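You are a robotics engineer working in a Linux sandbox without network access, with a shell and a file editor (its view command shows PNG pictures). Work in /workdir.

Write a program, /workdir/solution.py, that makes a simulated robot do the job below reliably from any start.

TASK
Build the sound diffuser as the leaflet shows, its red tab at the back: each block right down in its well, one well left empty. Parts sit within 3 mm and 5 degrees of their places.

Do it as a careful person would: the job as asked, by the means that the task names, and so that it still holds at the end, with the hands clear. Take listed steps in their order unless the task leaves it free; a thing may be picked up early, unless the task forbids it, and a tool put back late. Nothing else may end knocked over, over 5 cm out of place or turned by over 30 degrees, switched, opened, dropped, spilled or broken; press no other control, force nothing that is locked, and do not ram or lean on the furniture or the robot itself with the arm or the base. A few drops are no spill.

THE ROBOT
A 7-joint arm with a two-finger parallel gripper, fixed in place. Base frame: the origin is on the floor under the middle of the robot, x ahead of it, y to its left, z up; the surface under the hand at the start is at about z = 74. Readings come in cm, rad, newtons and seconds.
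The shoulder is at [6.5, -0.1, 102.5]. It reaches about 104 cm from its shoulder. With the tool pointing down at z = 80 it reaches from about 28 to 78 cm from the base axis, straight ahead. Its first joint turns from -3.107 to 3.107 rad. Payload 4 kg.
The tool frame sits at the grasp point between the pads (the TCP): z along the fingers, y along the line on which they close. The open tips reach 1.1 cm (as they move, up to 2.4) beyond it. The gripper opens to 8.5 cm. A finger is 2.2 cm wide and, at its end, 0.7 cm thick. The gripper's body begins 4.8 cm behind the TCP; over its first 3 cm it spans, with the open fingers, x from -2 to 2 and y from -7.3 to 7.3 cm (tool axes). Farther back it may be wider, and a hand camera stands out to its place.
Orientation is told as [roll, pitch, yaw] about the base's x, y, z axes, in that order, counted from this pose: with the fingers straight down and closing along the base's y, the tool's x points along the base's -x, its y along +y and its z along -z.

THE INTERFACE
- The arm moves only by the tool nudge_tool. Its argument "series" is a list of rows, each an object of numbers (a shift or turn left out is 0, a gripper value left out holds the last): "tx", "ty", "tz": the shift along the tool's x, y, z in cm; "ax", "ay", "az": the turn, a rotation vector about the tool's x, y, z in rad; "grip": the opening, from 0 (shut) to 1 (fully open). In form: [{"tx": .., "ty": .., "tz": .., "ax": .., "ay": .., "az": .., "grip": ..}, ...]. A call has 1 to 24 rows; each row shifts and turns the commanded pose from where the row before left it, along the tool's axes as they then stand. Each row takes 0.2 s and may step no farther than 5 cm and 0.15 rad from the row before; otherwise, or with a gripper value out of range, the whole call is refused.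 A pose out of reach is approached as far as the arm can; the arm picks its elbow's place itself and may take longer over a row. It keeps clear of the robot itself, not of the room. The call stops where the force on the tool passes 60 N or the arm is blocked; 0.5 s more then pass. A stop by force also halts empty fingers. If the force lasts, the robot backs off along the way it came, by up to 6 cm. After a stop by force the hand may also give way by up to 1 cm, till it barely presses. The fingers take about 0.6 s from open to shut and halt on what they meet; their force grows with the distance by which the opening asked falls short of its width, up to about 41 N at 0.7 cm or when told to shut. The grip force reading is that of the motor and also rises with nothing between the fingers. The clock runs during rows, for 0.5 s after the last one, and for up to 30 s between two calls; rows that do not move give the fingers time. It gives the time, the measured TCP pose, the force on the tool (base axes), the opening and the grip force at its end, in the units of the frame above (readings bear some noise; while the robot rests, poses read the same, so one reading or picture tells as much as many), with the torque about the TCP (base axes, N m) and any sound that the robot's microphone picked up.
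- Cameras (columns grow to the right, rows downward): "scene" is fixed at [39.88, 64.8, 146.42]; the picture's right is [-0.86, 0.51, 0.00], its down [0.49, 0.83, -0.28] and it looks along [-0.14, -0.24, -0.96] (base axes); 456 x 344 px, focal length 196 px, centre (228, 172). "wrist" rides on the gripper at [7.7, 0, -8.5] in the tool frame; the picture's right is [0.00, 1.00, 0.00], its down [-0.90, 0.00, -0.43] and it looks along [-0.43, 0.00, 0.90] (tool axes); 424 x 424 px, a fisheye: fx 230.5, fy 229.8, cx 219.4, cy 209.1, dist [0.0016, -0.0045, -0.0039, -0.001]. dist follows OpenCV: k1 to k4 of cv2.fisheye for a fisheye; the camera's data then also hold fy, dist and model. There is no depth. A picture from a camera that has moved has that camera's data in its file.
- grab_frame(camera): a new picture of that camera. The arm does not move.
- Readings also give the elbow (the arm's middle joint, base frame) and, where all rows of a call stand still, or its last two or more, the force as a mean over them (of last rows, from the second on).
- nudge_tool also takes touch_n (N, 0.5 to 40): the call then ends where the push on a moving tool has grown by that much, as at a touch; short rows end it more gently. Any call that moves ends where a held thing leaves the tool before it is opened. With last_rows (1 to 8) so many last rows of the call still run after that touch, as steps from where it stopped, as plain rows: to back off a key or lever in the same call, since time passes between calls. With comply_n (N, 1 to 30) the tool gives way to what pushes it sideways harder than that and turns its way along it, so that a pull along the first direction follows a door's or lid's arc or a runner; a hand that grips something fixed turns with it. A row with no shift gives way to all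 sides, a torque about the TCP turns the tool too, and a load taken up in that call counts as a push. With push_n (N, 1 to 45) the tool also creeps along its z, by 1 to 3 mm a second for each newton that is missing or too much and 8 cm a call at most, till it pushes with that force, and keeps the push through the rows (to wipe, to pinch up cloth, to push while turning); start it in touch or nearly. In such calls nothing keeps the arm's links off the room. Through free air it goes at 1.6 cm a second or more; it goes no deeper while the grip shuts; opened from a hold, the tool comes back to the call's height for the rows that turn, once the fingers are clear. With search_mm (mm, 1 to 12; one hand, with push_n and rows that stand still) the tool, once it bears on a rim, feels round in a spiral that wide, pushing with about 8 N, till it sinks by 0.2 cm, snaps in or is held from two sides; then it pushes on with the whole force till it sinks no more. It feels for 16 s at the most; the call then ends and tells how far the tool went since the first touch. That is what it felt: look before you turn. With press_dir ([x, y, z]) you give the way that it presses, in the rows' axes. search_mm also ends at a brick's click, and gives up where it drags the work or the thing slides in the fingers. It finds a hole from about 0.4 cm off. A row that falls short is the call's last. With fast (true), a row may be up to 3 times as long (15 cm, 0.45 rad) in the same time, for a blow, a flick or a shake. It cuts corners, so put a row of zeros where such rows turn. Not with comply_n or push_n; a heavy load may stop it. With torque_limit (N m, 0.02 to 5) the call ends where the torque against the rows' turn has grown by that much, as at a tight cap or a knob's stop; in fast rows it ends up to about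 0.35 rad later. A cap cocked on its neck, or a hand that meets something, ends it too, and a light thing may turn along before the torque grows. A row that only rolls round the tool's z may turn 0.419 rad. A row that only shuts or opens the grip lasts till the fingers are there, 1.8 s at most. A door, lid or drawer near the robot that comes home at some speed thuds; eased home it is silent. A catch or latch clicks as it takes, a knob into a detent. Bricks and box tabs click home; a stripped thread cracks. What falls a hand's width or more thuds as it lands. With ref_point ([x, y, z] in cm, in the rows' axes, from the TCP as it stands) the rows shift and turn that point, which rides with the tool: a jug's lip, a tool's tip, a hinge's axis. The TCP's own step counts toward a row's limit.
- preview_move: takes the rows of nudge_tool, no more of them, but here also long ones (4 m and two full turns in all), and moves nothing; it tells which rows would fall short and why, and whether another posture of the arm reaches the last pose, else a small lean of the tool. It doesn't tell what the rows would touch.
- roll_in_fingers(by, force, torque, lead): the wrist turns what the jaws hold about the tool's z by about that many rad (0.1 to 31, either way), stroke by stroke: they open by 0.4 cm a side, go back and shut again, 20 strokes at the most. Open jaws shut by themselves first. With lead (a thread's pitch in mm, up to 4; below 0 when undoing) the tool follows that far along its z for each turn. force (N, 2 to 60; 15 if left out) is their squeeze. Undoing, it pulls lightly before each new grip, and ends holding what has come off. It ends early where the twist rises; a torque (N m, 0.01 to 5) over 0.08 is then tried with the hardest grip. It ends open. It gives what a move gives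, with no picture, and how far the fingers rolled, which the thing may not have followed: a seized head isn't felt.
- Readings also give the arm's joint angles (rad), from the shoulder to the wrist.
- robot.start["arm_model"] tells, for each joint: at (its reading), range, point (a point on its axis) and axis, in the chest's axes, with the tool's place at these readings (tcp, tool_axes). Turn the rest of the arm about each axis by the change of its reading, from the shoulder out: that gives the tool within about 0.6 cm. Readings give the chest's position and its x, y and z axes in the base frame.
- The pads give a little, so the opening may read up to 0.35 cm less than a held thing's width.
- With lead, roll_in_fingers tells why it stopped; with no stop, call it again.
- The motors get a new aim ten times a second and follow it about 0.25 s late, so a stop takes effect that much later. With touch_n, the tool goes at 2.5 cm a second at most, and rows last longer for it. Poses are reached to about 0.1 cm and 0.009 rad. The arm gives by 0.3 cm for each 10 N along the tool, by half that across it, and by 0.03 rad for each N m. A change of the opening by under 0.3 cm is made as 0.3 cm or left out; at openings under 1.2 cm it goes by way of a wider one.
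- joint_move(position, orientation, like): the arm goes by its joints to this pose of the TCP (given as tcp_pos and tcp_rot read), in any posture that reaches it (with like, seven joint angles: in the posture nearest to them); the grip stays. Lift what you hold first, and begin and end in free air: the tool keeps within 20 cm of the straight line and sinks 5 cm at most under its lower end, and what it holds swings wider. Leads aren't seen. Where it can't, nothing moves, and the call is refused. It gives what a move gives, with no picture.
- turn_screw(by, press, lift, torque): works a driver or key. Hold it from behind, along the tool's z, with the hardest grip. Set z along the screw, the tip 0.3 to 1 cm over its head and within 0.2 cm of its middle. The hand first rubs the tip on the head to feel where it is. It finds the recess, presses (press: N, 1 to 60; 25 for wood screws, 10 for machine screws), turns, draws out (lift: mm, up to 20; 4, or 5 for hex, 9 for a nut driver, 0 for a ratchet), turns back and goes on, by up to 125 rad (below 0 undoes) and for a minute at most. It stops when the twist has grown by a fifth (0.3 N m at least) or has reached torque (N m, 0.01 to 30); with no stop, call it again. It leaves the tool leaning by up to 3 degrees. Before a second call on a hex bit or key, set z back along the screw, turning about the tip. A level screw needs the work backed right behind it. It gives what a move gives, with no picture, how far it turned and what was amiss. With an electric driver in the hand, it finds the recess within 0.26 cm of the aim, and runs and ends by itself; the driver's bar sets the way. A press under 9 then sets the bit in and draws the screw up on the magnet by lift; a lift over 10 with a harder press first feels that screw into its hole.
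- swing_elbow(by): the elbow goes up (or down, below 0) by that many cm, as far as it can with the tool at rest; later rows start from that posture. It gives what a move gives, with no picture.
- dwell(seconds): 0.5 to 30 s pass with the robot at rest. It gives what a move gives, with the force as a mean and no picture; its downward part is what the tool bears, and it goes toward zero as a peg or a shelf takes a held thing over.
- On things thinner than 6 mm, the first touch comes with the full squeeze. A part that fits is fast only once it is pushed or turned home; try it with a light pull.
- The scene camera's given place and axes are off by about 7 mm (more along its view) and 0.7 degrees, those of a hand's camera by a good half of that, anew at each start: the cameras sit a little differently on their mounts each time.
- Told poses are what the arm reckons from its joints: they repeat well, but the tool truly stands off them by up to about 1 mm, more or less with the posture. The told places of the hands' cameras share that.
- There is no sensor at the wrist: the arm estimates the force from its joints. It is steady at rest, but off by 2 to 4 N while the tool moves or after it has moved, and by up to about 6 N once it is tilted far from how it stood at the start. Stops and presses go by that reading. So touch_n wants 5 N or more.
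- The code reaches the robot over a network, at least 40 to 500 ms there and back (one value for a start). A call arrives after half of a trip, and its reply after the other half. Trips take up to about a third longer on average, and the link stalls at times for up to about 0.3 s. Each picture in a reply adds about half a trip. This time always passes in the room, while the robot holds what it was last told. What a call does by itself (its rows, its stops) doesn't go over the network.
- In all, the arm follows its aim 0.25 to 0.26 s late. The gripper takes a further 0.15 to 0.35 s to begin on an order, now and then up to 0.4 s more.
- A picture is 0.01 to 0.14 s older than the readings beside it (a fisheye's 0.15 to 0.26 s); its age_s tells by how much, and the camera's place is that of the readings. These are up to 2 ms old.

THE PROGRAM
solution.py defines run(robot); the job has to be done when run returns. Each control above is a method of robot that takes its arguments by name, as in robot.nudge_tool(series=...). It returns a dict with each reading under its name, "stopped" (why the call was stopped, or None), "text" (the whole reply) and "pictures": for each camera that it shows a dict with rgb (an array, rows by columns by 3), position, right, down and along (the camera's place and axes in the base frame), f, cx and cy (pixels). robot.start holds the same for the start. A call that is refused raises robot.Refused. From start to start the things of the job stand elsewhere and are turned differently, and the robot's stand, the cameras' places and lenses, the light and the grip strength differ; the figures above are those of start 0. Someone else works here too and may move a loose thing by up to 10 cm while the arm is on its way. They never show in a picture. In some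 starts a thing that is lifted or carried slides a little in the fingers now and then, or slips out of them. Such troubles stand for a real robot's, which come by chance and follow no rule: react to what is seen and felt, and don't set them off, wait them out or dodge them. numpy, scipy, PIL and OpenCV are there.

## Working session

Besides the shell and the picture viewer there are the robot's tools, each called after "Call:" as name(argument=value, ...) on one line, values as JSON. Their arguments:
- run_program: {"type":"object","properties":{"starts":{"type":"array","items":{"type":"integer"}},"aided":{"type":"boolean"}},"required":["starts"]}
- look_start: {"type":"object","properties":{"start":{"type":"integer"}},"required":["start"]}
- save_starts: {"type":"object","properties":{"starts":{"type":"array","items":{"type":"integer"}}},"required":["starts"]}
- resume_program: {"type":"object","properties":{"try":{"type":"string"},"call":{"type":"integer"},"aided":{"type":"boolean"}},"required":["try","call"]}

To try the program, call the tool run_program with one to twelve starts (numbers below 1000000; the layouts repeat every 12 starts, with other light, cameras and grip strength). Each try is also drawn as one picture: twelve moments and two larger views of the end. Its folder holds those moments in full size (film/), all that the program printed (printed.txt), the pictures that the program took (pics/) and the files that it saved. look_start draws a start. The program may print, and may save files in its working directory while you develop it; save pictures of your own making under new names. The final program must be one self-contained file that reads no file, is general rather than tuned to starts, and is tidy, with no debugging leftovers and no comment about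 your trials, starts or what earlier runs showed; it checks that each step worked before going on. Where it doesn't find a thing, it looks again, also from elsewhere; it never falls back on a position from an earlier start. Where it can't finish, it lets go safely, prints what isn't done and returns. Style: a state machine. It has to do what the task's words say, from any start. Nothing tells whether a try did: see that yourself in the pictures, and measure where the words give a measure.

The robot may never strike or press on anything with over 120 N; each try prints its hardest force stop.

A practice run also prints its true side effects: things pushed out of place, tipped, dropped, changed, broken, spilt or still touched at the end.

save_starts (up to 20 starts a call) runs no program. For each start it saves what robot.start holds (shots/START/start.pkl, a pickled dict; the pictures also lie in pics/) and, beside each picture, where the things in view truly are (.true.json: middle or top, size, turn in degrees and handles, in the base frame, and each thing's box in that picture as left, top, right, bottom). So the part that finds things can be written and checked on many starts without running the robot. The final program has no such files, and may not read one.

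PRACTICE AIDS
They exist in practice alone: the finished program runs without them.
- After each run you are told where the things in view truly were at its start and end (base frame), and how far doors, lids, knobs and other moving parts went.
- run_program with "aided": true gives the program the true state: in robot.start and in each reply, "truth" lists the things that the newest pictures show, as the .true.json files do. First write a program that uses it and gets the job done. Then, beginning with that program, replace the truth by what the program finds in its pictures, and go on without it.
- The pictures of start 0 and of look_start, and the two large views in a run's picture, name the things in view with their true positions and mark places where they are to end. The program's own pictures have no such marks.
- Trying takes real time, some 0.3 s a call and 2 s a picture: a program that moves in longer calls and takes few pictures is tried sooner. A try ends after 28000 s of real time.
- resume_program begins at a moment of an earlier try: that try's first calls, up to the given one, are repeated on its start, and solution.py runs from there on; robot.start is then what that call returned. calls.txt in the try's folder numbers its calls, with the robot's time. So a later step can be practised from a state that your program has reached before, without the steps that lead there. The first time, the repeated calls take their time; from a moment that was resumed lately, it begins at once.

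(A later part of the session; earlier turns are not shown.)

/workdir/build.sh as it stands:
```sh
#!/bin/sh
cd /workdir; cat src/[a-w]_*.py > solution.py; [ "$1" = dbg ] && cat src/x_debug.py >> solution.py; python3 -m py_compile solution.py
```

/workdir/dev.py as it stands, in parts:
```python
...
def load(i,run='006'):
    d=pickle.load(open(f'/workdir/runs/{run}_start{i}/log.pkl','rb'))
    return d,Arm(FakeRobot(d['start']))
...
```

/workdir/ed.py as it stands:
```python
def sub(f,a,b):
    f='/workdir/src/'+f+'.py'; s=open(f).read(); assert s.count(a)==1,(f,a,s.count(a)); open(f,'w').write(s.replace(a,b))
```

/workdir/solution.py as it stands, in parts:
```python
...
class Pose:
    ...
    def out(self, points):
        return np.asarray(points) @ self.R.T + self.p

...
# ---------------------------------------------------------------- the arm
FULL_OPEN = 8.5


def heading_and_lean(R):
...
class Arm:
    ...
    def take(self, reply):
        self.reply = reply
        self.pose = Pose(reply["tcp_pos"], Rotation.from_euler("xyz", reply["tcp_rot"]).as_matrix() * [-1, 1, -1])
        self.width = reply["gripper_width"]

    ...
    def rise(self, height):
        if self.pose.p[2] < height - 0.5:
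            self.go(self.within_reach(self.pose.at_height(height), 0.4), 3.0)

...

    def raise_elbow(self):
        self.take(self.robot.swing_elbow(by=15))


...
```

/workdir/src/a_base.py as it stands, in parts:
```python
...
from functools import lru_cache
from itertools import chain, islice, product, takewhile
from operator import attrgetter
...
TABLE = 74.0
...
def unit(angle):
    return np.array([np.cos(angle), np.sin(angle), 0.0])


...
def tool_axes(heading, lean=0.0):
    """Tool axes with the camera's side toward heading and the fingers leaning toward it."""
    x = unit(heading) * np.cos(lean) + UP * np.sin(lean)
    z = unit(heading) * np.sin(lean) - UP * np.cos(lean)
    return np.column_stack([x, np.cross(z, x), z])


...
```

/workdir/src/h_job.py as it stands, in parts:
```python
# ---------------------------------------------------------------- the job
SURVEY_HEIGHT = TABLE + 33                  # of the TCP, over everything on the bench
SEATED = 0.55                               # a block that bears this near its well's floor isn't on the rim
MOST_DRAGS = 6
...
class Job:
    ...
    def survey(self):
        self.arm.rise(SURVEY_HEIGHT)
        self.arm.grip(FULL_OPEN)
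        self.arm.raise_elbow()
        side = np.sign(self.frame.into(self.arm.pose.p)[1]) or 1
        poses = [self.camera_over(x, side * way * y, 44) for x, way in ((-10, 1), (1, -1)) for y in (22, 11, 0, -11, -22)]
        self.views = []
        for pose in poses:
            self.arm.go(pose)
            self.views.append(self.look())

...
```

```bash
cd /workdir; sed -n 1,30p src/a_base.py; python3 - <<'E'
from ed import sub
sub('b_arm','''    def raise_elbow(self):
        self.take(self.robot.swing_elbow(by=15))
''','''    def settle(self):
        """Brings the arm, high over the bench, into its usual posture: the wrist not turned over, the elbow up."""
        if abs(self.reply["joint angles"][4]) > np.pi / 2:
            self.rise(SURVEY_HEIGHT)
            bearing = float(self.bearing(self.pose.p))
            place = np.r_[self.shoulder[:2], SURVEY_HEIGHT + 8] + 56 * unit(bearing)     # here the wrist is nearly straight
            angles = Rotation.from_matrix(tool_axes(bearing, 0.95) * [-1, 1, -1]).as_euler("xyz")
            with suppress(self.robot.Refused):
                self.take(self.robot.joint_move(position=place.tolist(), orientation=angles.tolist(),
                                                like=[bearing, 0.4, 0.0, 1.4, 0.0, 0.3, 0.0]))
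        self.take(self.robot.swing_elbow(by=15))
''')
sub('b_arm','''FULL_OPEN = 8.5
''','''FULL_OPEN = 8.5
SURVEY_HEIGHT = TABLE + 33                  # of the TCP, over everything on the bench
''')
sub('h_job','''SURVEY_HEIGHT = TABLE + 33                  # of the TCP, over everything on the bench
''','')
s=open('src/h_job.py').read().replace('raise_elbow','settle'); open('src/h_job.py','w').write(s)
sub('a_base','from itertools','from contextlib import suppress\nfrom itertools')
E
./build.sh; grep -n "raise_elbow\|settle\|suppress" solution.py; awk 'length>125' solution.py; python3 -m pyflakes solution.py 2>&1 | head
```

```text
"""Builds the sound diffuser: reads the leaflet, then seats the blocks kind by kind, watching and feeling each step."""
from collections import Counter, namedtuple
from functools import lru_cache
from itertools import chain, islice, product, takewhile
from operator import attrgetter

import cv2
import numpy as np
from scipy import ndimage, optimize
from scipy.spatial.transform import Rotation

# ---------------------------------------------------------------- the parts (cm)
TABLE = 74.0
SIDE = 3.8                                  # a block's square section
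HEIGHTS = {"cream": 3.4, "orange": 5.8, "teal": 8.2, "brown": 10.6}   # in the leaflet's order
PITCH, WALL, RIM, FLOOR = 4.34, 0.3, 2.28, 0.9                        # the frame
HALF = 2 * PITCH + WALL / 2
TAB = (2.4, 3.2)                            # the red tab: half its width, its length
BENCH_AREA = (-34, -48), (24, 48)           # where blocks are looked for, in the frame's axes
GAMMA = 2.2
UP = np.array([0.0, 0.0, 1.0])


# ---------------------------------------------------------------- geometry
def unit(angle):
    return np.array([np.cos(angle), np.sin(angle), 0.0])


def turn(vector):
    return Rotation.from_rotvec(vector).as_matrix()
4:from contextlib import suppress
320:    def settle(self):
327:            with suppress(self.robot.Refused):
1352:        self.arm.settle()
1705:        self.arm.settle()
python3.13: No module named pyflakes
```

```bash
cd /workdir; python3 - <<'E'
from ed import sub
sub('h_job','''        place = self.arm.pose.out(self.held.pose.p)
        self.lost_at''','''        print(f"Lost hold of a block ({self.held.kind}); looking for it.")
        place = self.arm.pose.out(self.held.pose.p)
        self.lost_at''')
sub('h_job','''        self.detours += 1
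''','''        print(f"Setting a block aside ({self.held.kind}), to take it afresh.")
        self.detours += 1
''')
E
./build.sh; cp solution.py old/final_a.py; grep -c "truth" solution.py
```

```text
0
```

Call:
run_program(starts=[100,101,102,103,104,105,106,107,108,109,110,111], aided=false)

```text
start 100: the program ran to its end; ended at 861 s after 463 calls; force stops 0; side effects: none; picture: runs/021_start100/film.png
truly, at the start (base frame, cm): diffuser block middle [47.7, 37.6, 78.1], turned 97.0 degrees; diffuser block middle [33.8, 41.4, 75.7], turned -78.0 degrees; diffuser block middle [63.7, 54.0, 79.3], turned 111.0 degrees; diffuser block middle [38.1, 33.7, 76.9], turned -74.0 degrees; diffuser block middle [25.9, 45.4, 76.9], turned 23.0 degrees; diffuser block middle [53.9, 41.9, 79.3], turned 83.0 degrees; diffuser block middle [52.2, 32.1, 78.1], turned -45.0 degrees; diffuser block middle [36.8, 72.7, 79.3], turned 167.0 degrees; diffuser block middle [30.5, 32.5, 75.7], turned 140.0 degrees; diffuser block middle [33.2, 61.0, 78.1], turned 97.0 degrees; diffuser block middle [22.0, 39.2, 75.7], turned 12.0 degrees; diffuser block middle [18.0, 49.0, 75.7], turned -160.0 degrees; diffuser block middle [24.2, 56.9, 78.1], turned 107.0 degrees; diffuser block middle [41.4, 27.7, 76.9], turned -156.0 degrees; diffuser block middle [29.0, 67.9, 79.3], turned -58.0 degrees; blown valve middle [16.5, 61.7, 79.4], turned -45.0 degrees
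truly, at the end (base frame, cm): diffuser block middle [37.9, 50.1, 79.0], turned -135.0 degrees; diffuser block middle [34.9, 53.2, 76.6], turned -136.0 degrees; diffuser block middle [50.2, 56.2, 80.2], turned 135.0 degrees; diffuser block middle [41.0, 59.3, 77.8], turned -45.0 degrees; diffuser block middle [41.1, 47.1, 77.8], turned 45.0 degrees; diffuser block middle [44.0, 44.0, 80.2], turned 45.0 degrees; diffuser block middle [50.2, 50.0, 79.0], turned 45.0 degrees; diffuser block middle [44.1, 56.2, 80.2], turned 135.0 degrees; diffuser block middle [41.0, 53.2, 76.6], turned 135.0 degrees; diffuser block middle [44.1, 62.4, 79.0], turned 45.0 degrees; diffuser block middle [47.1, 47.1, 76.6], turned 135.0 degrees; diffuser block middle [47.2, 59.3, 76.6], turned -135.0 degrees; diffuser block middle [44.0, 50.1, 79.0], turned 45.0 degrees; diffuser block middle [53.2, 53.2, 77.8], turned 135.0 degrees; diffuser block middle [37.9, 56.2, 80.2], turned -45.0 degrees; thumb nut middle [17.8, 75.0, 92.2], turned -45.0 degrees
Setting a block aside (brown), to take it afresh.

start 101: the program ran to its end; ended at 669 s after 361 calls; force stops 0; side effects: none; picture: runs/021_start101/film.png
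truly, at the start (base frame, cm): diffuser block middle [51.4, 36.4, 78.1], turned -49.0 degrees; diffuser block middle [31.8, 46.0, 75.7], turned -54.0 degrees; diffuser block middle [61.7, 47.9, 79.3], turned -174.0 degrees; diffuser block middle [39.3, 38.2, 76.9], turned 56.0 degrees; diffuser block middle [27.1, 41.7, 76.9], turned -35.0 degrees; diffuser block middle [57.8, 42.4, 79.3], turned 131.0 degrees; diffuser block middle [45.5, 33.2, 78.1], turned -57.0 degrees; diffuser block middle [36.0, 77.3, 79.3], turned -100.0 degrees; diffuser block middle [32.3, 33.1, 75.7], turned -30.0 degrees; diffuser block middle [28.5, 57.1, 78.1], turned -22.0 degrees; diffuser block middle [16.8, 46.9, 75.7], turned -116.0 degrees; diffuser block middle [13.5, 53.6, 75.7], turned 170.0 degrees; diffuser block middle [26.5, 67.9, 78.1], turned -76.0 degrees; diffuser block middle [37.8, 26.4, 76.9], turned 161.0 degrees; diffuser block middle [35.2, 68.3, 79.3], turned -31.0 degrees; pencil microphone middle [49.0, 17.2, 76.2], turned -135.0 degrees
truly, at the end (base frame, cm): diffuser block middle [50.3, 50.2, 79.0], turned -45.0 degrees; diffuser block middle [41.1, 53.3, 76.6], turned -45.0 degrees; diffuser block middle [50.2, 56.3, 80.2], turned -135.0 degrees; diffuser block middle [53.4, 53.2, 77.8], turned -45.0 degrees; diffuser block middle [41.1, 47.1, 77.8], turned -45.0 degrees; diffuser block middle [44.1, 44.0, 80.2], turned 135.0 degrees; diffuser block middle [44.1, 50.1, 79.0], turned -45.0 degrees; diffuser block middle [44.1, 56.3, 80.2], turned -135.0 degrees; diffuser block middle [47.2, 59.4, 76.6], turned 45.0 degrees; diffuser block middle [38.0, 50.2, 79.0], turned 45.0 degrees; diffuser block middle [35.0, 53.2, 76.6], turned -45.0 degrees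; diffuser block middle [47.2, 47.1, 76.6], turned 135.0 degrees; diffuser block middle [44.2, 62.4, 79.0], turned -45.0 degrees; diffuser block middle [41.1, 59.3, 77.8], turned 135.0 degrees; diffuser block middle [38.1, 56.3, 80.2], turned -45.0 degrees; pencil microphone middle [52.5, 20.7, 76.2], turned 45.0 degrees

start 102: the program ran to its end; ended at 667 s after 364 calls; force stops 0; side effects: none; picture: runs/021_start102/film.png
truly, at the start (base frame, cm): diffuser block middle [53.0, 36.1, 78.1], turned -36.0 degrees; diffuser block middle [33.5, 42.6, 75.7], turned -151.0 degrees; diffuser block middle [61.3, 41.3, 79.3], turned 109.0 degrees; diffuser block middle [42.1, 36.5, 76.9], turned -37.0 degrees; diffuser block middle [27.9, 47.5, 76.9], turned -11.0 degrees; diffuser block middle [53.7, 45.1, 79.3], turned -39.0 degrees; diffuser block middle [47.2, 31.8, 78.1], turned -12.0 degrees; diffuser block middle [32.8, 77.2, 79.3], turned -41.0 degrees; diffuser block middle [28.9, 37.4, 75.7], turned -105.0 degrees; diffuser block middle [26.6, 64.0, 78.1], turned -49.0 degrees; diffuser block middle [21.3, 42.6, 75.7], turned -13.0 degrees; diffuser block middle [9.4, 55.5, 75.7], turned 80.0 degrees; diffuser block middle [23.5, 54.3, 78.1], turned -67.0 degrees; diffuser block middle [37.3, 32.5, 76.9], turned -31.0 degrees; diffuser block middle [39.4, 69.3, 79.3], turned -155.0 degrees; blown valve middle [16.5, 61.7, 79.4], turned -45.0 degrees
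truly, at the end (base frame, cm): diffuser block middle [43.9, 50.2, 79.0], turned -45.0 degrees; diffuser block middle [47.0, 47.1, 76.6], turned -135.0 degrees; diffuser block middle [44.0, 56.3, 80.2], turned 135.0 degrees; diffuser block middle [53.2, 53.2, 77.8], turned 45.0 degrees; diffuser block middle [40.9, 47.2, 77.8], turned -45.0 degrees; diffuser block middle [43.9, 44.1, 80.2], turned 45.0 degrees; diffuser block middle [50.0, 50.2, 79.0], turned 45.0 degrees; diffuser block middle [50.1, 56.4, 80.2], turned -45.0 degrees; diffuser block middle [34.8, 53.3, 76.6], turned -136.0 degrees; diffuser block middle [44.0, 62.5, 79.0], turned -45.0 degrees; diffuser block middle [40.9, 53.3, 76.6], turned -45.0 degrees; diffuser block middle [47.1, 59.3, 76.6], turned 45.0 degrees; diffuser block middle [37.9, 50.2, 79.0], turned -45.0 degrees; diffuser block middle [40.9, 59.4, 77.8], turned -45.0 degrees; diffuser block middle [37.8, 56.3, 80.2], turned -135.0 degrees; pencil microphone middle [52.5, 20.7, 76.2], turned 45.0 degrees

start 103: the program ran to its end; ended at 668 s after 352 calls; force stops 0; side effects: none; picture: runs/021_start103/film.png
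truly, at the start (base frame, cm): diffuser block middle [42.2, 39.1, 78.1], turned 19.0 degrees; diffuser block middle [25.9, 45.9, 75.7], turned -44.0 degrees; diffuser block middle [58.0, 48.2, 79.3], turned -75.0 degrees; diffuser block middle [30.6, 41.2, 76.9], turned -20.0 degrees; diffuser block middle [17.7, 47.3, 76.9], turned -44.0 degrees; diffuser block middle [50.6, 40.7, 79.3], turned -48.0 degrees; diffuser block middle [37.0, 31.7, 78.1], turned -46.0 degrees; diffuser block middle [29.7, 76.6, 79.3], turned -48.0 degrees; diffuser block middle [23.3, 33.1, 75.7], turned 33.0 degrees; diffuser block middle [21.7, 64.6, 78.1], turned -39.0 degrees; diffuser block middle [17.9, 36.4, 75.7], turned 155.0 degrees; diffuser block middle [7.1, 48.2, 75.7], turned -44.0 degrees; diffuser block middle [19.0, 59.1, 78.1], turned -50.0 degrees; diffuser block middle [32.3, 24.0, 76.9], turned -57.0 degrees; diffuser block middle [19.6, 71.4, 79.3], turned 38.0 degrees; pencil microphone middle [45.5, 20.7, 76.2], turned 45.0 degrees
truly, at the end (base frame, cm): diffuser block middle [36.9, 50.1, 79.0], turned 45.0 degrees; diffuser block middle [40.0, 59.3, 76.6], turned -135.0 degrees; diffuser block middle [43.1, 56.3, 80.2], turned -45.0 degrees; diffuser block middle [33.9, 47.0, 77.8], turned -45.0 degrees; diffuser block middle [33.8, 59.3, 77.8], turned -45.0 degrees; diffuser block middle [37.0, 43.9, 80.2], turned -45.0 degrees; diffuser block middle [43.1, 50.2, 79.0], turned -45.0 degrees; diffuser block middle [36.9, 56.3, 80.2], turned -45.0 degrees; diffuser block middle [40.0, 47.0, 76.6], turned -45.0 degrees; diffuser block middle [30.9, 50.0, 79.0], turned -45.0 degrees; diffuser block middle [33.9, 53.1, 76.6], turned 135.0 degrees; diffuser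 block middle [27.8, 53.2, 76.6], turned -45.0 degrees; diffuser block middle [37.0, 62.3, 79.0], turned -45.0 degrees; diffuser block middle [46.2, 53.2, 77.8], turned -45.0 degrees; diffuser block middle [30.8, 56.3, 80.2], turned -45.0 degrees; thumb nut middle [10.7, 75.0, 92.2], turned -45.0 degrees

start 104: the program ran to its end; ended at 701 s after 350 calls; force stops 0; side effects: none; picture: runs/021_start104/film.png
truly, at the start (base frame, cm): diffuser block middle [51.1, 34.9, 78.1], turned 146.0 degrees; diffuser block middle [27.1, 36.2, 75.7], turned 22.0 degrees; diffuser block middle [56.4, 45.9, 79.3], turned -44.0 degrees; diffuser block middle [34.9, 33.2, 76.9], turned -170.0 degrees; diffuser block middle [24.2, 46.8, 76.9], turned -18.0 degrees; diffuser block middle [58.0, 37.6, 79.3], turned 104.0 degrees; diffuser block middle [43.4, 29.4, 78.1], turned 7.0 degrees; diffuser block middle [29.7, 68.2, 79.3], turned 86.0 degrees; diffuser block middle [31.5, 26.4, 75.7], turned -58.0 degrees; diffuser block middle [24.3, 63.8, 78.1], turned 57.0 degrees; diffuser block middle [19.5, 39.0, 75.7], turned -90.0 degrees; diffuser block middle [16.0, 49.0, 75.7], turned 95.0 degrees; diffuser block middle [26.1, 56.7, 78.1], turned -45.0 degrees; diffuser block middle [39.1, 21.7, 76.9], turned -128.0 degrees; diffuser block middle [31.3, 60.3, 79.3], turned 146.0 degrees; blown valve middle [12.9, 58.2, 79.4], turned -45.0 degrees
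truly, at the end (base frame, cm): diffuser block middle [46.7, 46.5, 79.0], turned 135.0 degrees; diffuser block middle [31.4, 49.6, 76.6], turned 44.0 degrees; diffuser block middle [46.6, 52.7, 80.2], turned -45.0 degrees; diffuser block middle [37.5, 43.5, 77.8], turned -135.0 degrees; diffuser block middle [37.5, 55.8, 77.8], turned 45.0 degrees; diffuser block middle [40.5, 40.4, 80.2], turned 45.0 degrees; diffuser block middle [40.5, 46.5, 79.0], turned 45.0 degrees; diffuser block middle [40.5, 52.8, 80.2], turned 45.0 degrees; diffuser block middle [43.7, 43.5, 76.6], turned -45.0 degrees; diffuser block middle [34.4, 46.6, 79.0], turned 135.0 degrees; diffuser block middle [37.5, 49.6, 76.6], turned -135.0 degrees; diffuser block middle [43.7, 55.8, 76.6], turned 45.0 degrees; diffuser block middle [40.5, 58.8, 79.0], turned -45.0 degrees; diffuser block middle [49.8, 49.6, 77.8], turned -45.0 degrees; diffuser block middle [34.4, 52.7, 80.2], turned 135.0 degrees; thumb nut middle [14.3, 71.4, 92.2], turned -45.0 degrees

start 105: the program ran to its end; ended at 764 s after 361 calls; force stops 0; side effects: none; picture: runs/021_start105/film.png
truly, at the start (base frame, cm): diffuser block middle [48.4, 38.7, 78.1], turned 49.0 degrees; diffuser block middle [28.2, 48.0, 75.7], turned -44.0 degrees; diffuser block middle [56.0, 53.1, 79.3], turned -49.0 degrees; diffuser block middle [34.8, 41.9, 76.9], turned -37.0 degrees; diffuser block middle [25.3, 53.4, 76.9], turned -25.0 degrees; diffuser block middle [58.0, 46.3, 79.3], turned -103.0 degrees; diffuser block middle [40.5, 34.3, 78.1], turned 82.0 degrees; diffuser block middle [34.2, 79.5, 79.3], turned -110.0 degrees; diffuser block middle [26.4, 39.0, 75.7], turned -77.0 degrees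; diffuser block middle [24.7, 62.5, 78.1], turned -46.0 degrees; diffuser block middle [22.1, 43.6, 75.7], turned -42.0 degrees; diffuser block middle [14.6, 53.7, 75.7], turned -25.0 degrees; diffuser block middle [20.5, 69.9, 78.1], turned -29.0 degrees; diffuser block middle [35.8, 27.2, 76.9], turned -48.0 degrees; diffuser block middle [29.2, 67.5, 79.3], turned 45.0 degrees; blown valve middle [12.9, 65.3, 79.4], turned -45.0 degrees
truly, at the end (base frame, cm): diffuser block middle [40.4, 53.7, 79.0], turned 45.0 degrees; diffuser block middle [37.5, 56.9, 76.6], turned -135.0 degrees; diffuser block middle [46.6, 59.8, 80.2], turned -45.0 degrees; diffuser block middle [37.5, 63.0, 77.8], turned -136.0 degrees; diffuser block middle [37.4, 50.7, 77.8], turned -45.0 degrees; diffuser block middle [40.5, 47.6, 80.2], turned -135.0 degrees; diffuser block middle [34.3, 53.8, 79.0], turned 135.0 degrees; diffuser block middle [40.5, 59.8, 80.2], turned -135.0 degrees; diffuser block middle [43.6, 62.9, 76.6], turned -46.0 degrees; diffuser block middle [46.6, 53.7, 79.0], turned -45.0 degrees; diffuser block middle [43.5, 50.6, 76.6], turned -136.0 degrees; diffuser block middle [31.3, 56.9, 76.6], turned -45.0 degrees; diffuser block middle [40.6, 66.0, 79.0], turned -45.0 degrees; diffuser block middle [49.7, 56.7, 77.8], turned -45.0 degrees; diffuser block middle [34.4, 59.9, 80.2], turned 45.0 degrees; thumb nut middle [14.3, 78.5, 92.2], turned -45.0 degrees

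start 106: the program ran to its end; ended at 765 s after 358 calls; force stops 0; side effects: none; picture: runs/021_start106/film.png
truly, at the start (base frame, cm): diffuser block middle [32.8, 35.7, 78.1], turned 19.0 degrees; diffuser block middle [24.9, 36.6, 75.7], turned -143.0 degrees; diffuser block middle [48.3, 51.5, 79.3], turned 91.0 degrees; diffuser block middle [20.7, 44.0, 76.9], turned -44.0 degrees; diffuser block middle [14.1, 48.5, 76.9], turned 155.0 degrees; diffuser block middle [41.5, 38.0, 79.3], turned 141.0 degrees; diffuser block middle [36.6, 29.8, 78.1], turned 158.0 degrees; diffuser block middle [22.1, 72.0, 79.3], turned -62.0 degrees; diffuser block middle [14.7, 38.3, 75.7], turned -32.0 degrees; diffuser block middle [10.4, 65.2, 78.1], turned -131.0 degrees; diffuser block middle [9.4, 44.4, 75.7], turned -46.0 degrees; diffuser block middle [-5.0, 55.1, 75.7], turned -110.0 degrees; diffuser block middle [10.2, 55.6, 78.1], turned -30.0 degrees; diffuser block middle [27.4, 29.8, 76.9], turned -156.0 degrees; diffuser block middle [20.9, 62.8, 79.3], turned 33.0 degrees; blown valve middle [2.3, 61.7, 79.4], turned -45.0 degrees
truly, at the end (base frame, cm): diffuser block middle [29.9, 50.1, 79.0], turned 45.0 degrees; diffuser block middle [33.0, 47.1, 76.6], turned 135.0 degrees; diffuser block middle [36.0, 56.3, 80.2], turned 45.0 degrees; diffuser block middle [39.0, 53.3, 77.8], turned -45.0 degrees; diffuser block middle [26.8, 59.3, 77.8], turned 135.0 degrees; diffuser block middle [29.9, 44.0, 80.2], turned 135.0 degrees; diffuser block middle [36.0, 50.1, 79.0], turned 135.0 degrees; diffuser block middle [29.9, 56.3, 80.2], turned -135.0 degrees; diffuser block middle [20.7, 53.1, 76.6], turned -44.0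 degrees; diffuser block middle [29.8, 62.4, 79.0], turned -135.0 degrees; diffuser block middle [26.8, 53.2, 76.6], turned -45.0 degrees; diffuser block middle [32.9, 59.4, 76.6], turned -135.0 degrees; diffuser block middle [23.7, 50.1, 79.0], turned 45.0 degrees; diffuser block middle [26.8, 47.0, 77.8], turned -135.0 degrees; diffuser block middle [23.7, 56.2, 80.2], turned -44.0 degrees; thumb nut middle [3.7, 75.0, 92.2], turned -45.0 degrees

start 107: the program ran to its end; ended at 700 s after 390 calls; force stops 0; side effects: none; picture: runs/021_start107/film.png
truly, at the start (base frame, cm): diffuser block middle [61.6, 37.2, 78.1], turned 73.0 degrees; diffuser block middle [43.8, 38.4, 75.7], turned -58.0 degrees; diffuser block middle [70.8, 38.5, 79.3], turned 18.0 degrees; diffuser block middle [50.7, 34.8, 76.9], turned -26.0 degrees; diffuser block middle [34.7, 43.6, 76.9], turned 174.0 degrees; diffuser block middle [66.0, 31.0, 79.3], turned -155.0 degrees; diffuser block middle [58.3, 29.2, 78.1], turned -103.0 degrees; diffuser block middle [51.1, 67.6, 79.3], turned -137.0 degrees; diffuser block middle [43.4, 27.1, 75.7], turned -41.0 degrees; diffuser block middle [36.2, 61.3, 78.1], turned -50.0 degrees; diffuser block middle [29.3, 38.9, 75.7], turned -156.0 degrees; diffuser block middle [24.7, 47.5, 75.7], turned 62.0 degrees; diffuser block middle [31.8, 50.6, 78.1], turned -63.0 degrees; diffuser block middle [51.9, 21.9, 76.9], turned -108.0 degrees; diffuser block middle [43.9, 64.0, 79.3], turned -37.0 degrees; pencil microphone middle [59.6, 13.7, 76.2], turned -135.0 degrees
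truly, at the end (base frame, cm): diffuser block middle [60.8, 46.6, 79.0], turned 135.0 degrees; diffuser block middle [45.4, 49.7, 76.6], turned -135.0 degrees; diffuser block middle [60.7, 52.8, 80.2], turned 45.0 degrees; diffuser block middle [51.5, 55.8, 77.8], turned -45.0 degrees; diffuser block middle [51.6, 43.5, 77.8], turned 135.0 degrees; diffuser block middle [54.7, 40.4, 80.2], turned -135.0 degrees; diffuser block middle [54.7, 58.8, 79.0], turned -45.0 degrees; diffuser block middle [54.6, 52.7, 80.2], turned -135.0 degrees; diffuser block middle [51.5, 49.7, 76.6], turned -45.0 degrees; diffuser block middle [48.5, 46.7, 79.0], turned -135.0 degrees; diffuser block middle [57.7, 43.6, 76.6], turned 135.0 degrees; diffuser block middle [57.7, 55.8, 76.6], turned 45.0 degrees; diffuser block middle [54.6, 46.6, 79.0], turned -135.0 degrees; diffuser block middle [63.8, 49.7, 77.8], turned -45.0 degrees; diffuser block middle [48.4, 52.7, 80.2], turned -45.0 degrees; thumb nut middle [28.4, 71.4, 92.2], turned -45.0 degrees

start 108: the program ran to its end; ended at 670 s after 358 calls; force stops 0; side effects: none; picture: runs/021_start108/film.png
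truly, at the start (base frame, cm): diffuser block middle [56.0, 27.8, 78.1], turned -98.0 degrees; diffuser block middle [35.7, 39.8, 75.7], turned 133.0 degrees; diffuser block middle [68.0, 41.7, 79.3], turned 153.0 degrees; diffuser block middle [43.2, 31.7, 76.9], turned -138.0 degrees; diffuser block middle [30.3, 49.2, 76.9], turned -41.0 degrees; diffuser block middle [55.1, 38.9, 79.3], turned 15.0 degrees; diffuser block middle [47.9, 28.6, 78.1], turned -41.0 degrees; diffuser block middle [44.6, 68.1, 79.3], turned -41.0 degrees; diffuser block middle [34.9, 30.9, 75.7], turned -52.0 degrees; diffuser block middle [34.6, 56.8, 78.1], turned 25.0 degrees; diffuser block middle [29.2, 36.8, 75.7], turned -56.0 degrees; diffuser block middle [21.6, 46.4, 75.7], turned 64.0 degrees; diffuser block middle [28.3, 63.0, 78.1], turned 149.0 degrees; diffuser block middle [42.7, 23.2, 76.9], turned 119.0 degrees; diffuser block middle [36.6, 64.6, 79.3], turned 62.0 degrees; microphone clip middle [60.2, 5.0, 76.0], turned -37.0 degrees
truly, at the end (base frame, cm): diffuser block middle [47.6, 46.6, 79.0], turned -45.0 degrees; diffuser block middle [44.6, 49.7, 76.6], turned 135.0 degrees; diffuser block middle [53.7, 52.6, 80.2], turned 134.0 degrees; diffuser block middle [56.8, 49.6, 77.8], turned -45.0 degrees; diffuser block middle [44.5, 43.5, 77.8], turned -45.0 degrees; diffuser block middle [47.5, 40.4, 80.2], turned -45.0 degrees; diffuser block middle [41.5, 46.6, 79.0], turned 44.0 degrees; diffuser block middle [47.6, 52.7, 80.2], turned -45.0 degrees; diffuser block middle [50.6, 43.5, 76.6], turned -135.0 degrees; diffuser block middle [47.7, 58.8, 79.0], turned -45.0 degrees; diffuser block middle [38.5, 49.7, 76.6], turned 45.0 degrees; diffuser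 block middle [50.7, 55.8, 76.6], turned 45.0 degrees; diffuser block middle [53.8, 46.5, 79.0], turned 135.0 degrees; diffuser block middle [44.5, 55.8, 77.8], turned 135.0 degrees; diffuser block middle [41.5, 52.8, 80.2], turned 45.0 degrees; thumb nut middle [21.4, 71.4, 92.2], turned -45.0 degrees

start 109: the program ran to its end; ended at 1007 s after 526 calls; force stops 0; side effects: none; picture: runs/021_start109/film.png
truly, at the start (base frame, cm): diffuser block middle [48.2, 29.5, 78.1], turned -148.0 degrees; diffuser block middle [23.9, 27.9, 75.7], turned -43.0 degrees; diffuser block middle [56.4, 38.8, 79.3], turned -81.0 degrees; diffuser block middle [33.7, 30.6, 76.9], turned 95.0 degrees; diffuser block middle [23.4, 37.2, 76.9], turned -49.0 degrees; diffuser block middle [51.9, 23.5, 79.3], turned 40.0 degrees; diffuser block middle [40.0, 24.0, 78.1], turned -116.0 degrees; diffuser block middle [33.0, 54.5, 79.3], turned 126.0 degrees; diffuser block middle [29.6, 23.0, 75.7], turned 30.0 degrees; diffuser block middle [23.5, 51.0, 78.1], turned 20.0 degrees; diffuser block middle [16.1, 33.0, 75.7], turned 32.0 degrees; diffuser block middle [6.7, 60.5, 75.7], turned 39.0 degrees; diffuser block middle [16.2, 42.6, 78.1], turned -59.0 degrees; diffuser block middle [33.5, 14.8, 76.9], turned -46.0 degrees; diffuser block middle [23.7, 61.8, 79.3], turned -169.0 degrees; pencil microphone middle [49.0, 10.1, 76.2], turned 45.0 degrees
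truly, at the end (base frame, cm): diffuser block middle [46.7, 39.5, 79.0], turned 135.0 degrees; diffuser block middle [37.5, 42.5, 76.6], turned -45.0 degrees; diffuser block middle [46.7, 45.6, 80.2], turned -45.0 degrees; diffuser block middle [37.5, 48.7, 77.8], turned 45.0 degrees; diffuser block middle [37.5, 36.4, 77.8], turned -135.0 degrees; diffuser block middle [40.5, 33.4, 80.2], turned 45.0 degrees; diffuser block middle [40.5, 39.4, 79.0], turned -135.0 degrees; diffuser block middle [34.4, 45.6, 80.2], turned 45.0 degrees; diffuser block middle [43.6, 36.4, 76.6], turned -45.0 degrees; diffuser block middle [40.6, 51.8, 79.0], turned -135.0 degrees; diffuser block middle [31.3, 42.6, 76.6], turned 44.0 degrees; diffuser block middle [43.6, 48.7, 76.6], turned 45.0 degrees; diffuser block middle [34.4, 39.5, 79.0], turned -45.0 degrees; diffuser block middle [49.7, 42.6, 77.8], turned 135.0 degrees; diffuser block middle [40.5, 45.6, 80.2], turned 135.0 degrees; pencil microphone middle [49.0, 10.1, 76.2], turned 45.0 degrees
Lost hold of a block (orange); looking for it.

start 110: the program ran to its end; ended at 824 s after 404 calls; force stops 0; side effects: none; picture: runs/021_start110/film.png
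truly, at the start (base frame, cm): diffuser block middle [44.5, 27.4, 78.1], turned -3.0 degrees; diffuser block middle [28.3, 33.6, 75.7], turned -37.0 degrees; diffuser block middle [59.5, 34.2, 79.3], turned 45.0 degrees; diffuser block middle [33.6, 27.4, 76.9], turned -40.0 degrees; diffuser block middle [24.3, 38.9, 76.9], turned -62.0 degrees; diffuser block middle [48.6, 32.7, 79.3], turned 142.0 degrees; diffuser block middle [51.9, 25.2, 78.1], turned 67.0 degrees; diffuser block middle [34.5, 59.0, 79.3], turned 128.0 degrees; diffuser block middle [30.1, 22.1, 75.7], turned -35.0 degrees; diffuser block middle [24.0, 53.2, 78.1], turned -28.0 degrees; diffuser block middle [20.0, 34.3, 75.7], turned 42.0 degrees; diffuser block middle [10.2, 41.7, 75.7], turned -62.0 degrees; diffuser block middle [17.4, 43.8, 78.1], turned -67.0 degrees; diffuser block middle [39.4, 22.3, 76.9], turned -145.0 degrees; diffuser block middle [29.8, 63.6, 79.3], turned -107.0 degrees; pencil microphone middle [49.0, 10.1, 76.2], turned 45.0 degrees
truly, at the end (base frame, cm): diffuser block middle [46.6, 39.6, 79.0], turned -45.0 degrees; diffuser block middle [43.6, 36.5, 76.6], turned 135.0 degrees; diffuser block middle [46.5, 45.7, 80.2], turned 45.0 degrees; diffuser block middle [37.4, 36.4, 77.8], turned 45.0 degrees; diffuser block middle [37.3, 48.7, 77.8], turned -135.0 degrees; diffuser block middle [40.5, 33.4, 80.2], turned -135.0 degrees; diffuser block middle [34.3, 39.5, 79.0], turned -135.0 degrees; diffuser block middle [34.2, 45.7, 80.2], turned 45.0 degrees; diffuser block middle [31.2, 42.6, 76.6], turned -45.0 degrees; diffuser block middle [40.3, 51.8, 79.0], turned -45.0 degrees; diffuser block middle [37.3, 42.6, 76.6], turned 45.0 degrees; diffuser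 block middle [43.5, 48.7, 76.6], turned -45.0 degrees; diffuser block middle [40.4, 39.6, 79.0], turned -135.0 degrees; diffuser block middle [49.6, 42.6, 77.8], turned -135.0 degrees; diffuser block middle [40.4, 45.7, 80.2], turned -135.0 degrees; pencil microphone middle [49.0, 10.1, 76.2], turned 45.0 degrees
Setting a block aside (teal), to take it afresh.

start 111: the program ran to its end; ended at 884 s after 483 calls; force stops 0; side effects: none; picture: runs/021_start111/film.png
truly, at the start (base frame, cm): diffuser block middle [57.6, 34.4, 78.1], turned -40.0 degrees; diffuser block middle [31.0, 38.1, 75.7], turned -42.0 degrees; diffuser block middle [65.5, 31.8, 79.3], turned -3.0 degrees; diffuser block middle [43.1, 27.8, 76.9], turned -49.0 degrees; diffuser block middle [31.4, 25.1, 76.9], turned -2.0 degrees; diffuser block middle [63.4, 39.8, 79.3], turned -138.0 degrees; diffuser block middle [53.2, 25.0, 78.1], turned 6.0 degrees; diffuser block middle [45.3, 65.4, 79.3], turned -38.0 degrees; diffuser block middle [35.7, 32.4, 75.7], turned -30.0 degrees; diffuser block middle [32.9, 51.7, 78.1], turned -133.0 degrees; diffuser block middle [24.7, 36.4, 75.7], turned 129.0 degrees; diffuser block middle [12.6, 45.1, 75.7], turned 131.0 degrees; diffuser block middle [27.0, 46.2, 78.1], turned 117.0 degrees; diffuser block middle [43.5, 18.5, 76.9], turned 110.0 degrees; diffuser block middle [30.5, 58.4, 79.3], turned 175.0 degrees; pencil microphone middle [52.5, 6.6, 76.2], turned -135.0 degrees
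truly, at the end (base frame, cm): diffuser block middle [53.7, 39.4, 79.0], turned -45.0 degrees; diffuser block middle [44.5, 42.5, 76.6], turned -45.0 degrees; diffuser block middle [47.5, 33.4, 80.2], turned -45.0 degrees; diffuser block middle [44.5, 36.4, 77.8], turned -45.0 degrees; diffuser block middle [44.6, 48.6, 77.8], turned -45.0 degrees; diffuser block middle [53.8, 45.6, 80.2], turned -135.0 degrees; diffuser block middle [47.6, 39.5, 79.0], turned 45.0 degrees; diffuser block middle [47.6, 45.5, 80.2], turned -45.0 degrees; diffuser block middle [50.7, 36.4, 76.6], turned -135.0 degrees; diffuser block middle [47.6, 51.7, 79.0], turned 135.0 degrees; diffuser block middle [38.5, 42.6, 76.6], turned 135.0 degrees; diffuser block middle [50.7, 48.6, 76.6], turned 135.0 degrees; diffuser block middle [41.5, 39.5, 79.0], turned -135.0 degrees; diffuser block middle [56.8, 42.6, 77.8], turned 45.0 degrees; diffuser block middle [41.4, 45.6, 80.2], turned 135.0 degrees; pencil microphone middle [56.1, 10.1, 76.2], turned 45.0 degrees
Lost hold of a block (cream); looking for it.
Setting a block aside (teal), to take it afresh.
```

```bash
cd /workdir; ls runs/021_start100 runs/021_start100/film; ls runs/021_start100/pics | head -5; ls runs/021_start100/pics | wc -l; cat runs/021_start1*/printed.txt; cat summ.py; cmp solution.py old/final_a.py && echo same
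```

```text
runs/021_start100:
calls.txt
film
film.png
pics
printed.txt
solution.py

runs/021_start100/film:
00_0s.png
01_27s.png
02_85s.png
03_109s.png
04_156s.png
05_197s.png
06_286s.png
07_358s.png
08_498s.png
09_618s.png
10_808s.png
11_861s.png
000_scene.json
000_scene.png
000_wrist.json
000_wrist.png
004_wrist.json
274
Setting a block aside (brown), to take it afresh.
Lost hold of a block (orange); looking for it.
Setting a block aside (teal), to take it afresh.
Lost hold of a block (cream); looking for it.
Setting a block aside (teal), to take it afresh.
import sys,re,glob,pickle,numpy as np,collections
PAT=[r.split() for r in ("teal cream brown orange","orange brown - teal","brown cream teal cream","cream teal orange brown")]
H={"cream":3.4,"orange":5.8,"teal":8.2,"brown":10.6}
def endcheck(run):
    d=pickle.load(open(run+'/log.pkl','rb')); P=d['pics']; T={}
    for p in P[-10:]:
        for t in p['truth'] or []:
            if t['name']=='diffuser block': T[tuple(np.round(np.array(t['centre'])/2))]=t
    if not T: return 'no truth'
    p,R=P[-1]['frame']; ok=set(); bad=[]
    for t in T.values():
        l=(np.array(t['centre'])-p)@R; r,c=np.round(1.5-l[:2]/4.34).astype(int); k=min(H,key=lambda k:abs(H[k]-t['size'][2]))
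        if 0<=r<4 and 0<=c<4 and PAT[r][c]==k and abs(t['centre'][2]-74.9-H[k]/2)<.15 and min(t['tilt'],180-t['tilt'])<3: ok.add((r,c))
        else: bad.append((k,l.round(1).tolist(),t['tilt']))
    return f"{len(ok)}/15 {bad or ''}"
for run in sorted(sum((glob.glob(f'/workdir/runs/{a}*') for a in sys.argv[1:]),[])):
    L=open(run+'/dbg.txt').read(); C=collections.Counter(re.findall(r'^(\w+) #',L,re.M))
    last=re.findall(r'cpu (\d+) real (\d+)',L)[-1]
    print(run.split('/')[-1],endcheck(run),{k:v for k,v in C.items() if k in('take_stock','hunt','lose','put_aside','give_up_grip','drag','carry','check')},'retries',C['seat_block']-C['release'],'search',L.count('first touch')+L.count('felt'),'alarm',L.count('ALARM'),'prev',L.count('preview'),'cpu/real',*last,'TB' if 'Traceback' in L else '',open(run+'/printed.txt').read()[:200])
same
```

View /workdir/runs/021_start111/film.png

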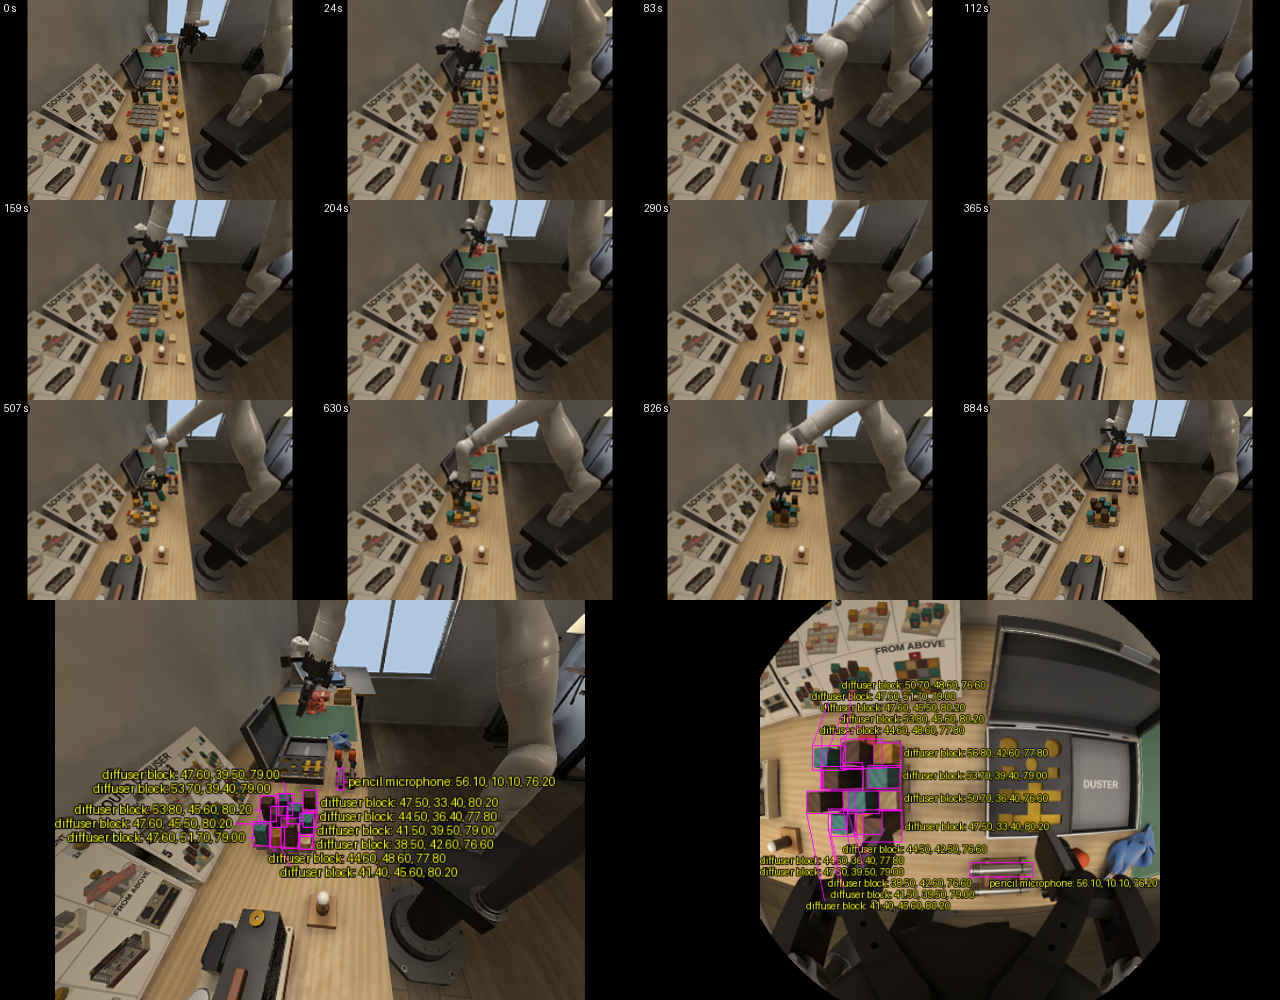

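```bash
cd /workdir; cat > t35.py <<'E'
import numpy as np,json,glob
E={100:"37.9 50.1 79.0 -135;34.9 53.2 76.6 -136;50.2 56.2 80.2 135;41.0 59.3 77.8 -45;41.1 47.1 77.8 45;44.0 44.0 80.2 45;50.2 50.0 79.0 45;44.1 56.2 80.2 135;41.0 53.2 76.6 135;44.1 62.4 79.0 45;47.1 47.1 76.6 135;47.2 59.3 76.6 -135;44.0 50.1 79.0 45;53.2 53.2 77.8 135;37.9 56.2 80.2 -45",
101:"50.3 50.2 79.0 -45;41.1 53.3 76.6 -45;50.2 56.3 80.2 -135;53.4 53.2 77.8 -45;41.1 47.1 77.8 -45;44.1 44.0 80.2 135;44.1 50.1 79.0 -45;44.1 56.3 80.2 -135;47.2 59.4 76.6 45;38.0 50.2 79.0 45;35.0 53.2 76.6 -45;47.2 47.1 76.6 135;44.2 62.4 79.0 -45;41.1 59.3 77.8 135;38.1 56.3 80.2 -45",
102:"43.9 50.2 79.0 -45;47.0 47.1 76.6 -135;44.0 56.3 80.2 135;53.2 53.2 77.8 45;40.9 47.2 77.8 -45;43.9 44.1 80.2 45;50.0 50.2 79.0 45;50.1 56.4 80.2 -45;34.8 53.3 76.6 -136;44.0 62.5 79.0 -45;40.9 53.3 76.6 -45;47.1 59.3 76.6 45;37.9 50.2 79.0 -45;40.9 59.4 77.8 -45;37.8 56.3 80.2 -135",
103:"36.9 50.1 79.0 45;40.0 59.3 76.6 -135;43.1 56.3 80.2 -45;33.9 47.0 77.8 -45;33.8 59.3 77.8 -45;37.0 43.9 80.2 -45;43.1 50.2 79.0 -45;36.9 56.3 80.2 -45;40.0 47.0 76.6 -45;30.9 50.0 79.0 -45;33.9 53.1 76.6 135;27.8 53.2 76.6 -45;37.0 62.3 79.0 -45;46.2 53.2 77.8 -45;30.8 56.3 80.2 -45",
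104:"46.7 46.5 79.0 135;31.4 49.6 76.6 44;46.6 52.7 80.2 -45;37.5 43.5 77.8 -135;37.5 55.8 77.8 45;40.5 40.4 80.2 45;40.5 46.5 79.0 45;40.5 52.8 80.2 45;43.7 43.5 76.6 -45;34.4 46.6 79.0 135;37.5 49.6 76.6 -135;43.7 55.8 76.6 45;40.5 58.8 79.0 -45;49.8 49.6 77.8 -45;34.4 52.7 80.2 135",
105:"40.4 53.7 79.0 45;37.5 56.9 76.6 -135;46.6 59.8 80.2 -45;37.5 63.0 77.8 -136;37.4 50.7 77.8 -45;40.5 47.6 80.2 -135;34.3 53.8 79.0 135;40.5 59.8 80.2 -135;43.6 62.9 76.6 -46;46.6 53.7 79.0 -45;43.5 50.6 76.6 -136;31.3 56.9 76.6 -45;40.6 66.0 79.0 -45;49.7 56.7 77.8 -45;34.4 59.9 80.2 45",
106:"29.9 50.1 79.0 45;33.0 47.1 76.6 135;36.0 56.3 80.2 45;39.0 53.3 77.8 -45;26.8 59.3 77.8 135;29.9 44.0 80.2 135;36.0 50.1 79.0 135;29.9 56.3 80.2 -135;20.7 53.1 76.6 -44;29.8 62.4 79.0 -135;26.8 53.2 76.6 -45;32.9 59.4 76.6 -135;23.7 50.1 79.0 45;26.8 47.0 77.8 -135;23.7 56.2 80.2 -44",
107:"60.8 46.6 79.0 135;45.4 49.7 76.6 -135;60.7 52.8 80.2 45;51.5 55.8 77.8 -45;51.6 43.5 77.8 135;54.7 40.4 80.2 -135;54.7 58.8 79.0 -45;54.6 52.7 80.2 -135;51.5 49.7 76.6 -45;48.5 46.7 79.0 -135;57.7 43.6 76.6 135;57.7 55.8 76.6 45;54.6 46.6 79.0 -135;63.8 49.7 77.8 -45;48.4 52.7 80.2 -45",
108:"47.6 46.6 79.0 -45;44.6 49.7 76.6 135;53.7 52.6 80.2 134;56.8 49.6 77.8 -45;44.5 43.5 77.8 -45;47.5 40.4 80.2 -45;41.5 46.6 79.0 44;47.6 52.7 80.2 -45;50.6 43.5 76.6 -135;47.7 58.8 79.0 -45;38.5 49.7 76.6 45;50.7 55.8 76.6 45;53.8 46.5 79.0 135;44.5 55.8 77.8 135;41.5 52.8 80.2 45",
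109:"46.7 39.5 79.0 135;37.5 42.5 76.6 -45;46.7 45.6 80.2 -45;37.5 48.7 77.8 45;37.5 36.4 77.8 -135;40.5 33.4 80.2 45;40.5 39.4 79.0 -135;34.4 45.6 80.2 45;43.6 36.4 76.6 -45;40.6 51.8 79.0 -135;31.3 42.6 76.6 44;43.6 48.7 76.6 45;34.4 39.5 79.0 -45;49.7 42.6 77.8 135;40.5 45.6 80.2 135",
110:"46.6 39.6 79.0 -45;43.6 36.5 76.6 135;46.5 45.7 80.2 45;37.4 36.4 77.8 45;37.3 48.7 77.8 -135;40.5 33.4 80.2 -135;34.3 39.5 79.0 -135;34.2 45.7 80.2 45;31.2 42.6 76.6 -45;40.3 51.8 79.0 -45;37.3 42.6 76.6 45;43.5 48.7 76.6 -45;40.4 39.6 79.0 -135;49.6 42.6 77.8 -135;40.4 45.7 80.2 -135",
111:"53.7 39.4 79.0 -45;44.5 42.5 76.6 -45;47.5 33.4 80.2 -45;44.5 36.4 77.8 -45;44.6 48.6 77.8 -45;53.8 45.6 80.2 -135;47.6 39.5 79.0 45;47.6 45.5 80.2 -45;50.7 36.4 76.6 -135;47.6 51.7 79.0 135;38.5 42.6 76.6 135;50.7 48.6 76.6 135;41.5 39.5 79.0 -135;56.8 42.6 77.8 45;41.4 45.6 80.2 135"}
PAT=[r.split() for r in ("teal cream brown orange","orange brown - teal","brown cream teal cream","cream teal orange brown")]
Z={"cream":76.6,"orange":77.8,"teal":79.0,"brown":80.2}
a=np.array([1,1])/2**.5; b=np.array([-1,1])/2**.5
for s,t in E.items():
    P=np.array([r.split() for r in t.split(';')],float)
    F=[x for f in glob.glob(f'shots/{s%12}/pics/*.true.json') for x in json.load(open(f))['things'] if x['name']=='diffuser frame']
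    c=np.array(F[0]['centre'][:2])-1.6*a if F else (P[:,:2].max(0)+P[:,:2].min(0))/2
    L=np.c_[(P[:,:2]-c)@a,(P[:,:2]-c)@b]; I=np.round(1.5-L/4.34).astype(int)
    ok={tuple(i) for i,p in zip(I,P) if abs(Z.get(PAT[i[0]][i[1]],0)-p[2])<.06}
    print(s,'true frame' if F else 'fitted',len(ok),'/15  worst offset %.2f cm'%np.linalg.norm(L-(1.5-I)*4.34,axis=1).max(),' worst turn',abs(P[:,3]%90-45).max())
E
python3 t35.py; ls runs/021_start109/pics | grep png | tail -10 | tr '\n' ' '; for s in 100 109 110 111; do echo; echo $s; awk '{print $4}' runs/021_start$s/calls.txt | sort | uniq -c | tr '\n' ' '; done
```

```text
100 fitted 15 /15  worst offset 0.13 cm  worst turn 1.0
101 fitted 15 /15  worst offset 0.14 cm  worst turn 0.0
102 fitted 15 /15  worst offset 0.14 cm  worst turn 1.0
103 fitted 15 /15  worst offset 0.17 cm  worst turn 0.0
104 fitted 15 /15  worst offset 0.16 cm  worst turn 1.0
105 fitted 15 /15  worst offset 0.12 cm  worst turn 1.0
106 fitted 15 /15  worst offset 0.11 cm  worst turn 1.0
107 fitted 15 /15  worst offset 0.17 cm  worst turn 0.0
108 fitted 15 /15  worst offset 0.15 cm  worst turn 1.0
109 fitted 15 /15  worst offset 0.13 cm  worst turn 1.0
110 true frame 15 /15  worst offset 0.18 cm  worst turn 0.0
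111 fitted 15 /15  worst offset 0.16 cm  worst turn 0.0
559_wrist.png 561_wrist.png 563_wrist.png 565_wrist.png 567_wrist.png 569_wrist.png 571_wrist.png 573_wrist.png 575_wrist.png 577_wrist.png 
100
    135 grab_frame     291 nudge_tool      17 preview_move      20 swing_elbow 
109
    153 grab_frame     319 nudge_tool      32 preview_move      22 swing_elbow 
110
    115 grab_frame     254 nudge_tool      16 preview_move      19 swing_elbow 
111
    144 grab_frame     300 nudge_tool      18 preview_move      21 swing_elbow 
```

```bash
cd /workdir; python3 - <<'E'
from PIL import Image
import glob
ims=[]
for s in (100,109):
    f=sorted(glob.glob(f'runs/021_start{s}/pics/*_wrist.png'))[-3]
    ims.append(Image.open(f).convert('RGB').crop((82,0,342,300)).resize((780,900),Image.LANCZOS))
o=Image.new('RGB',(1560,900)); [o.paste(i,(780*k,0)) for k,i in enumerate(ims)]; o.save('v/end_check.png')
E
```

```text
(no output)
```

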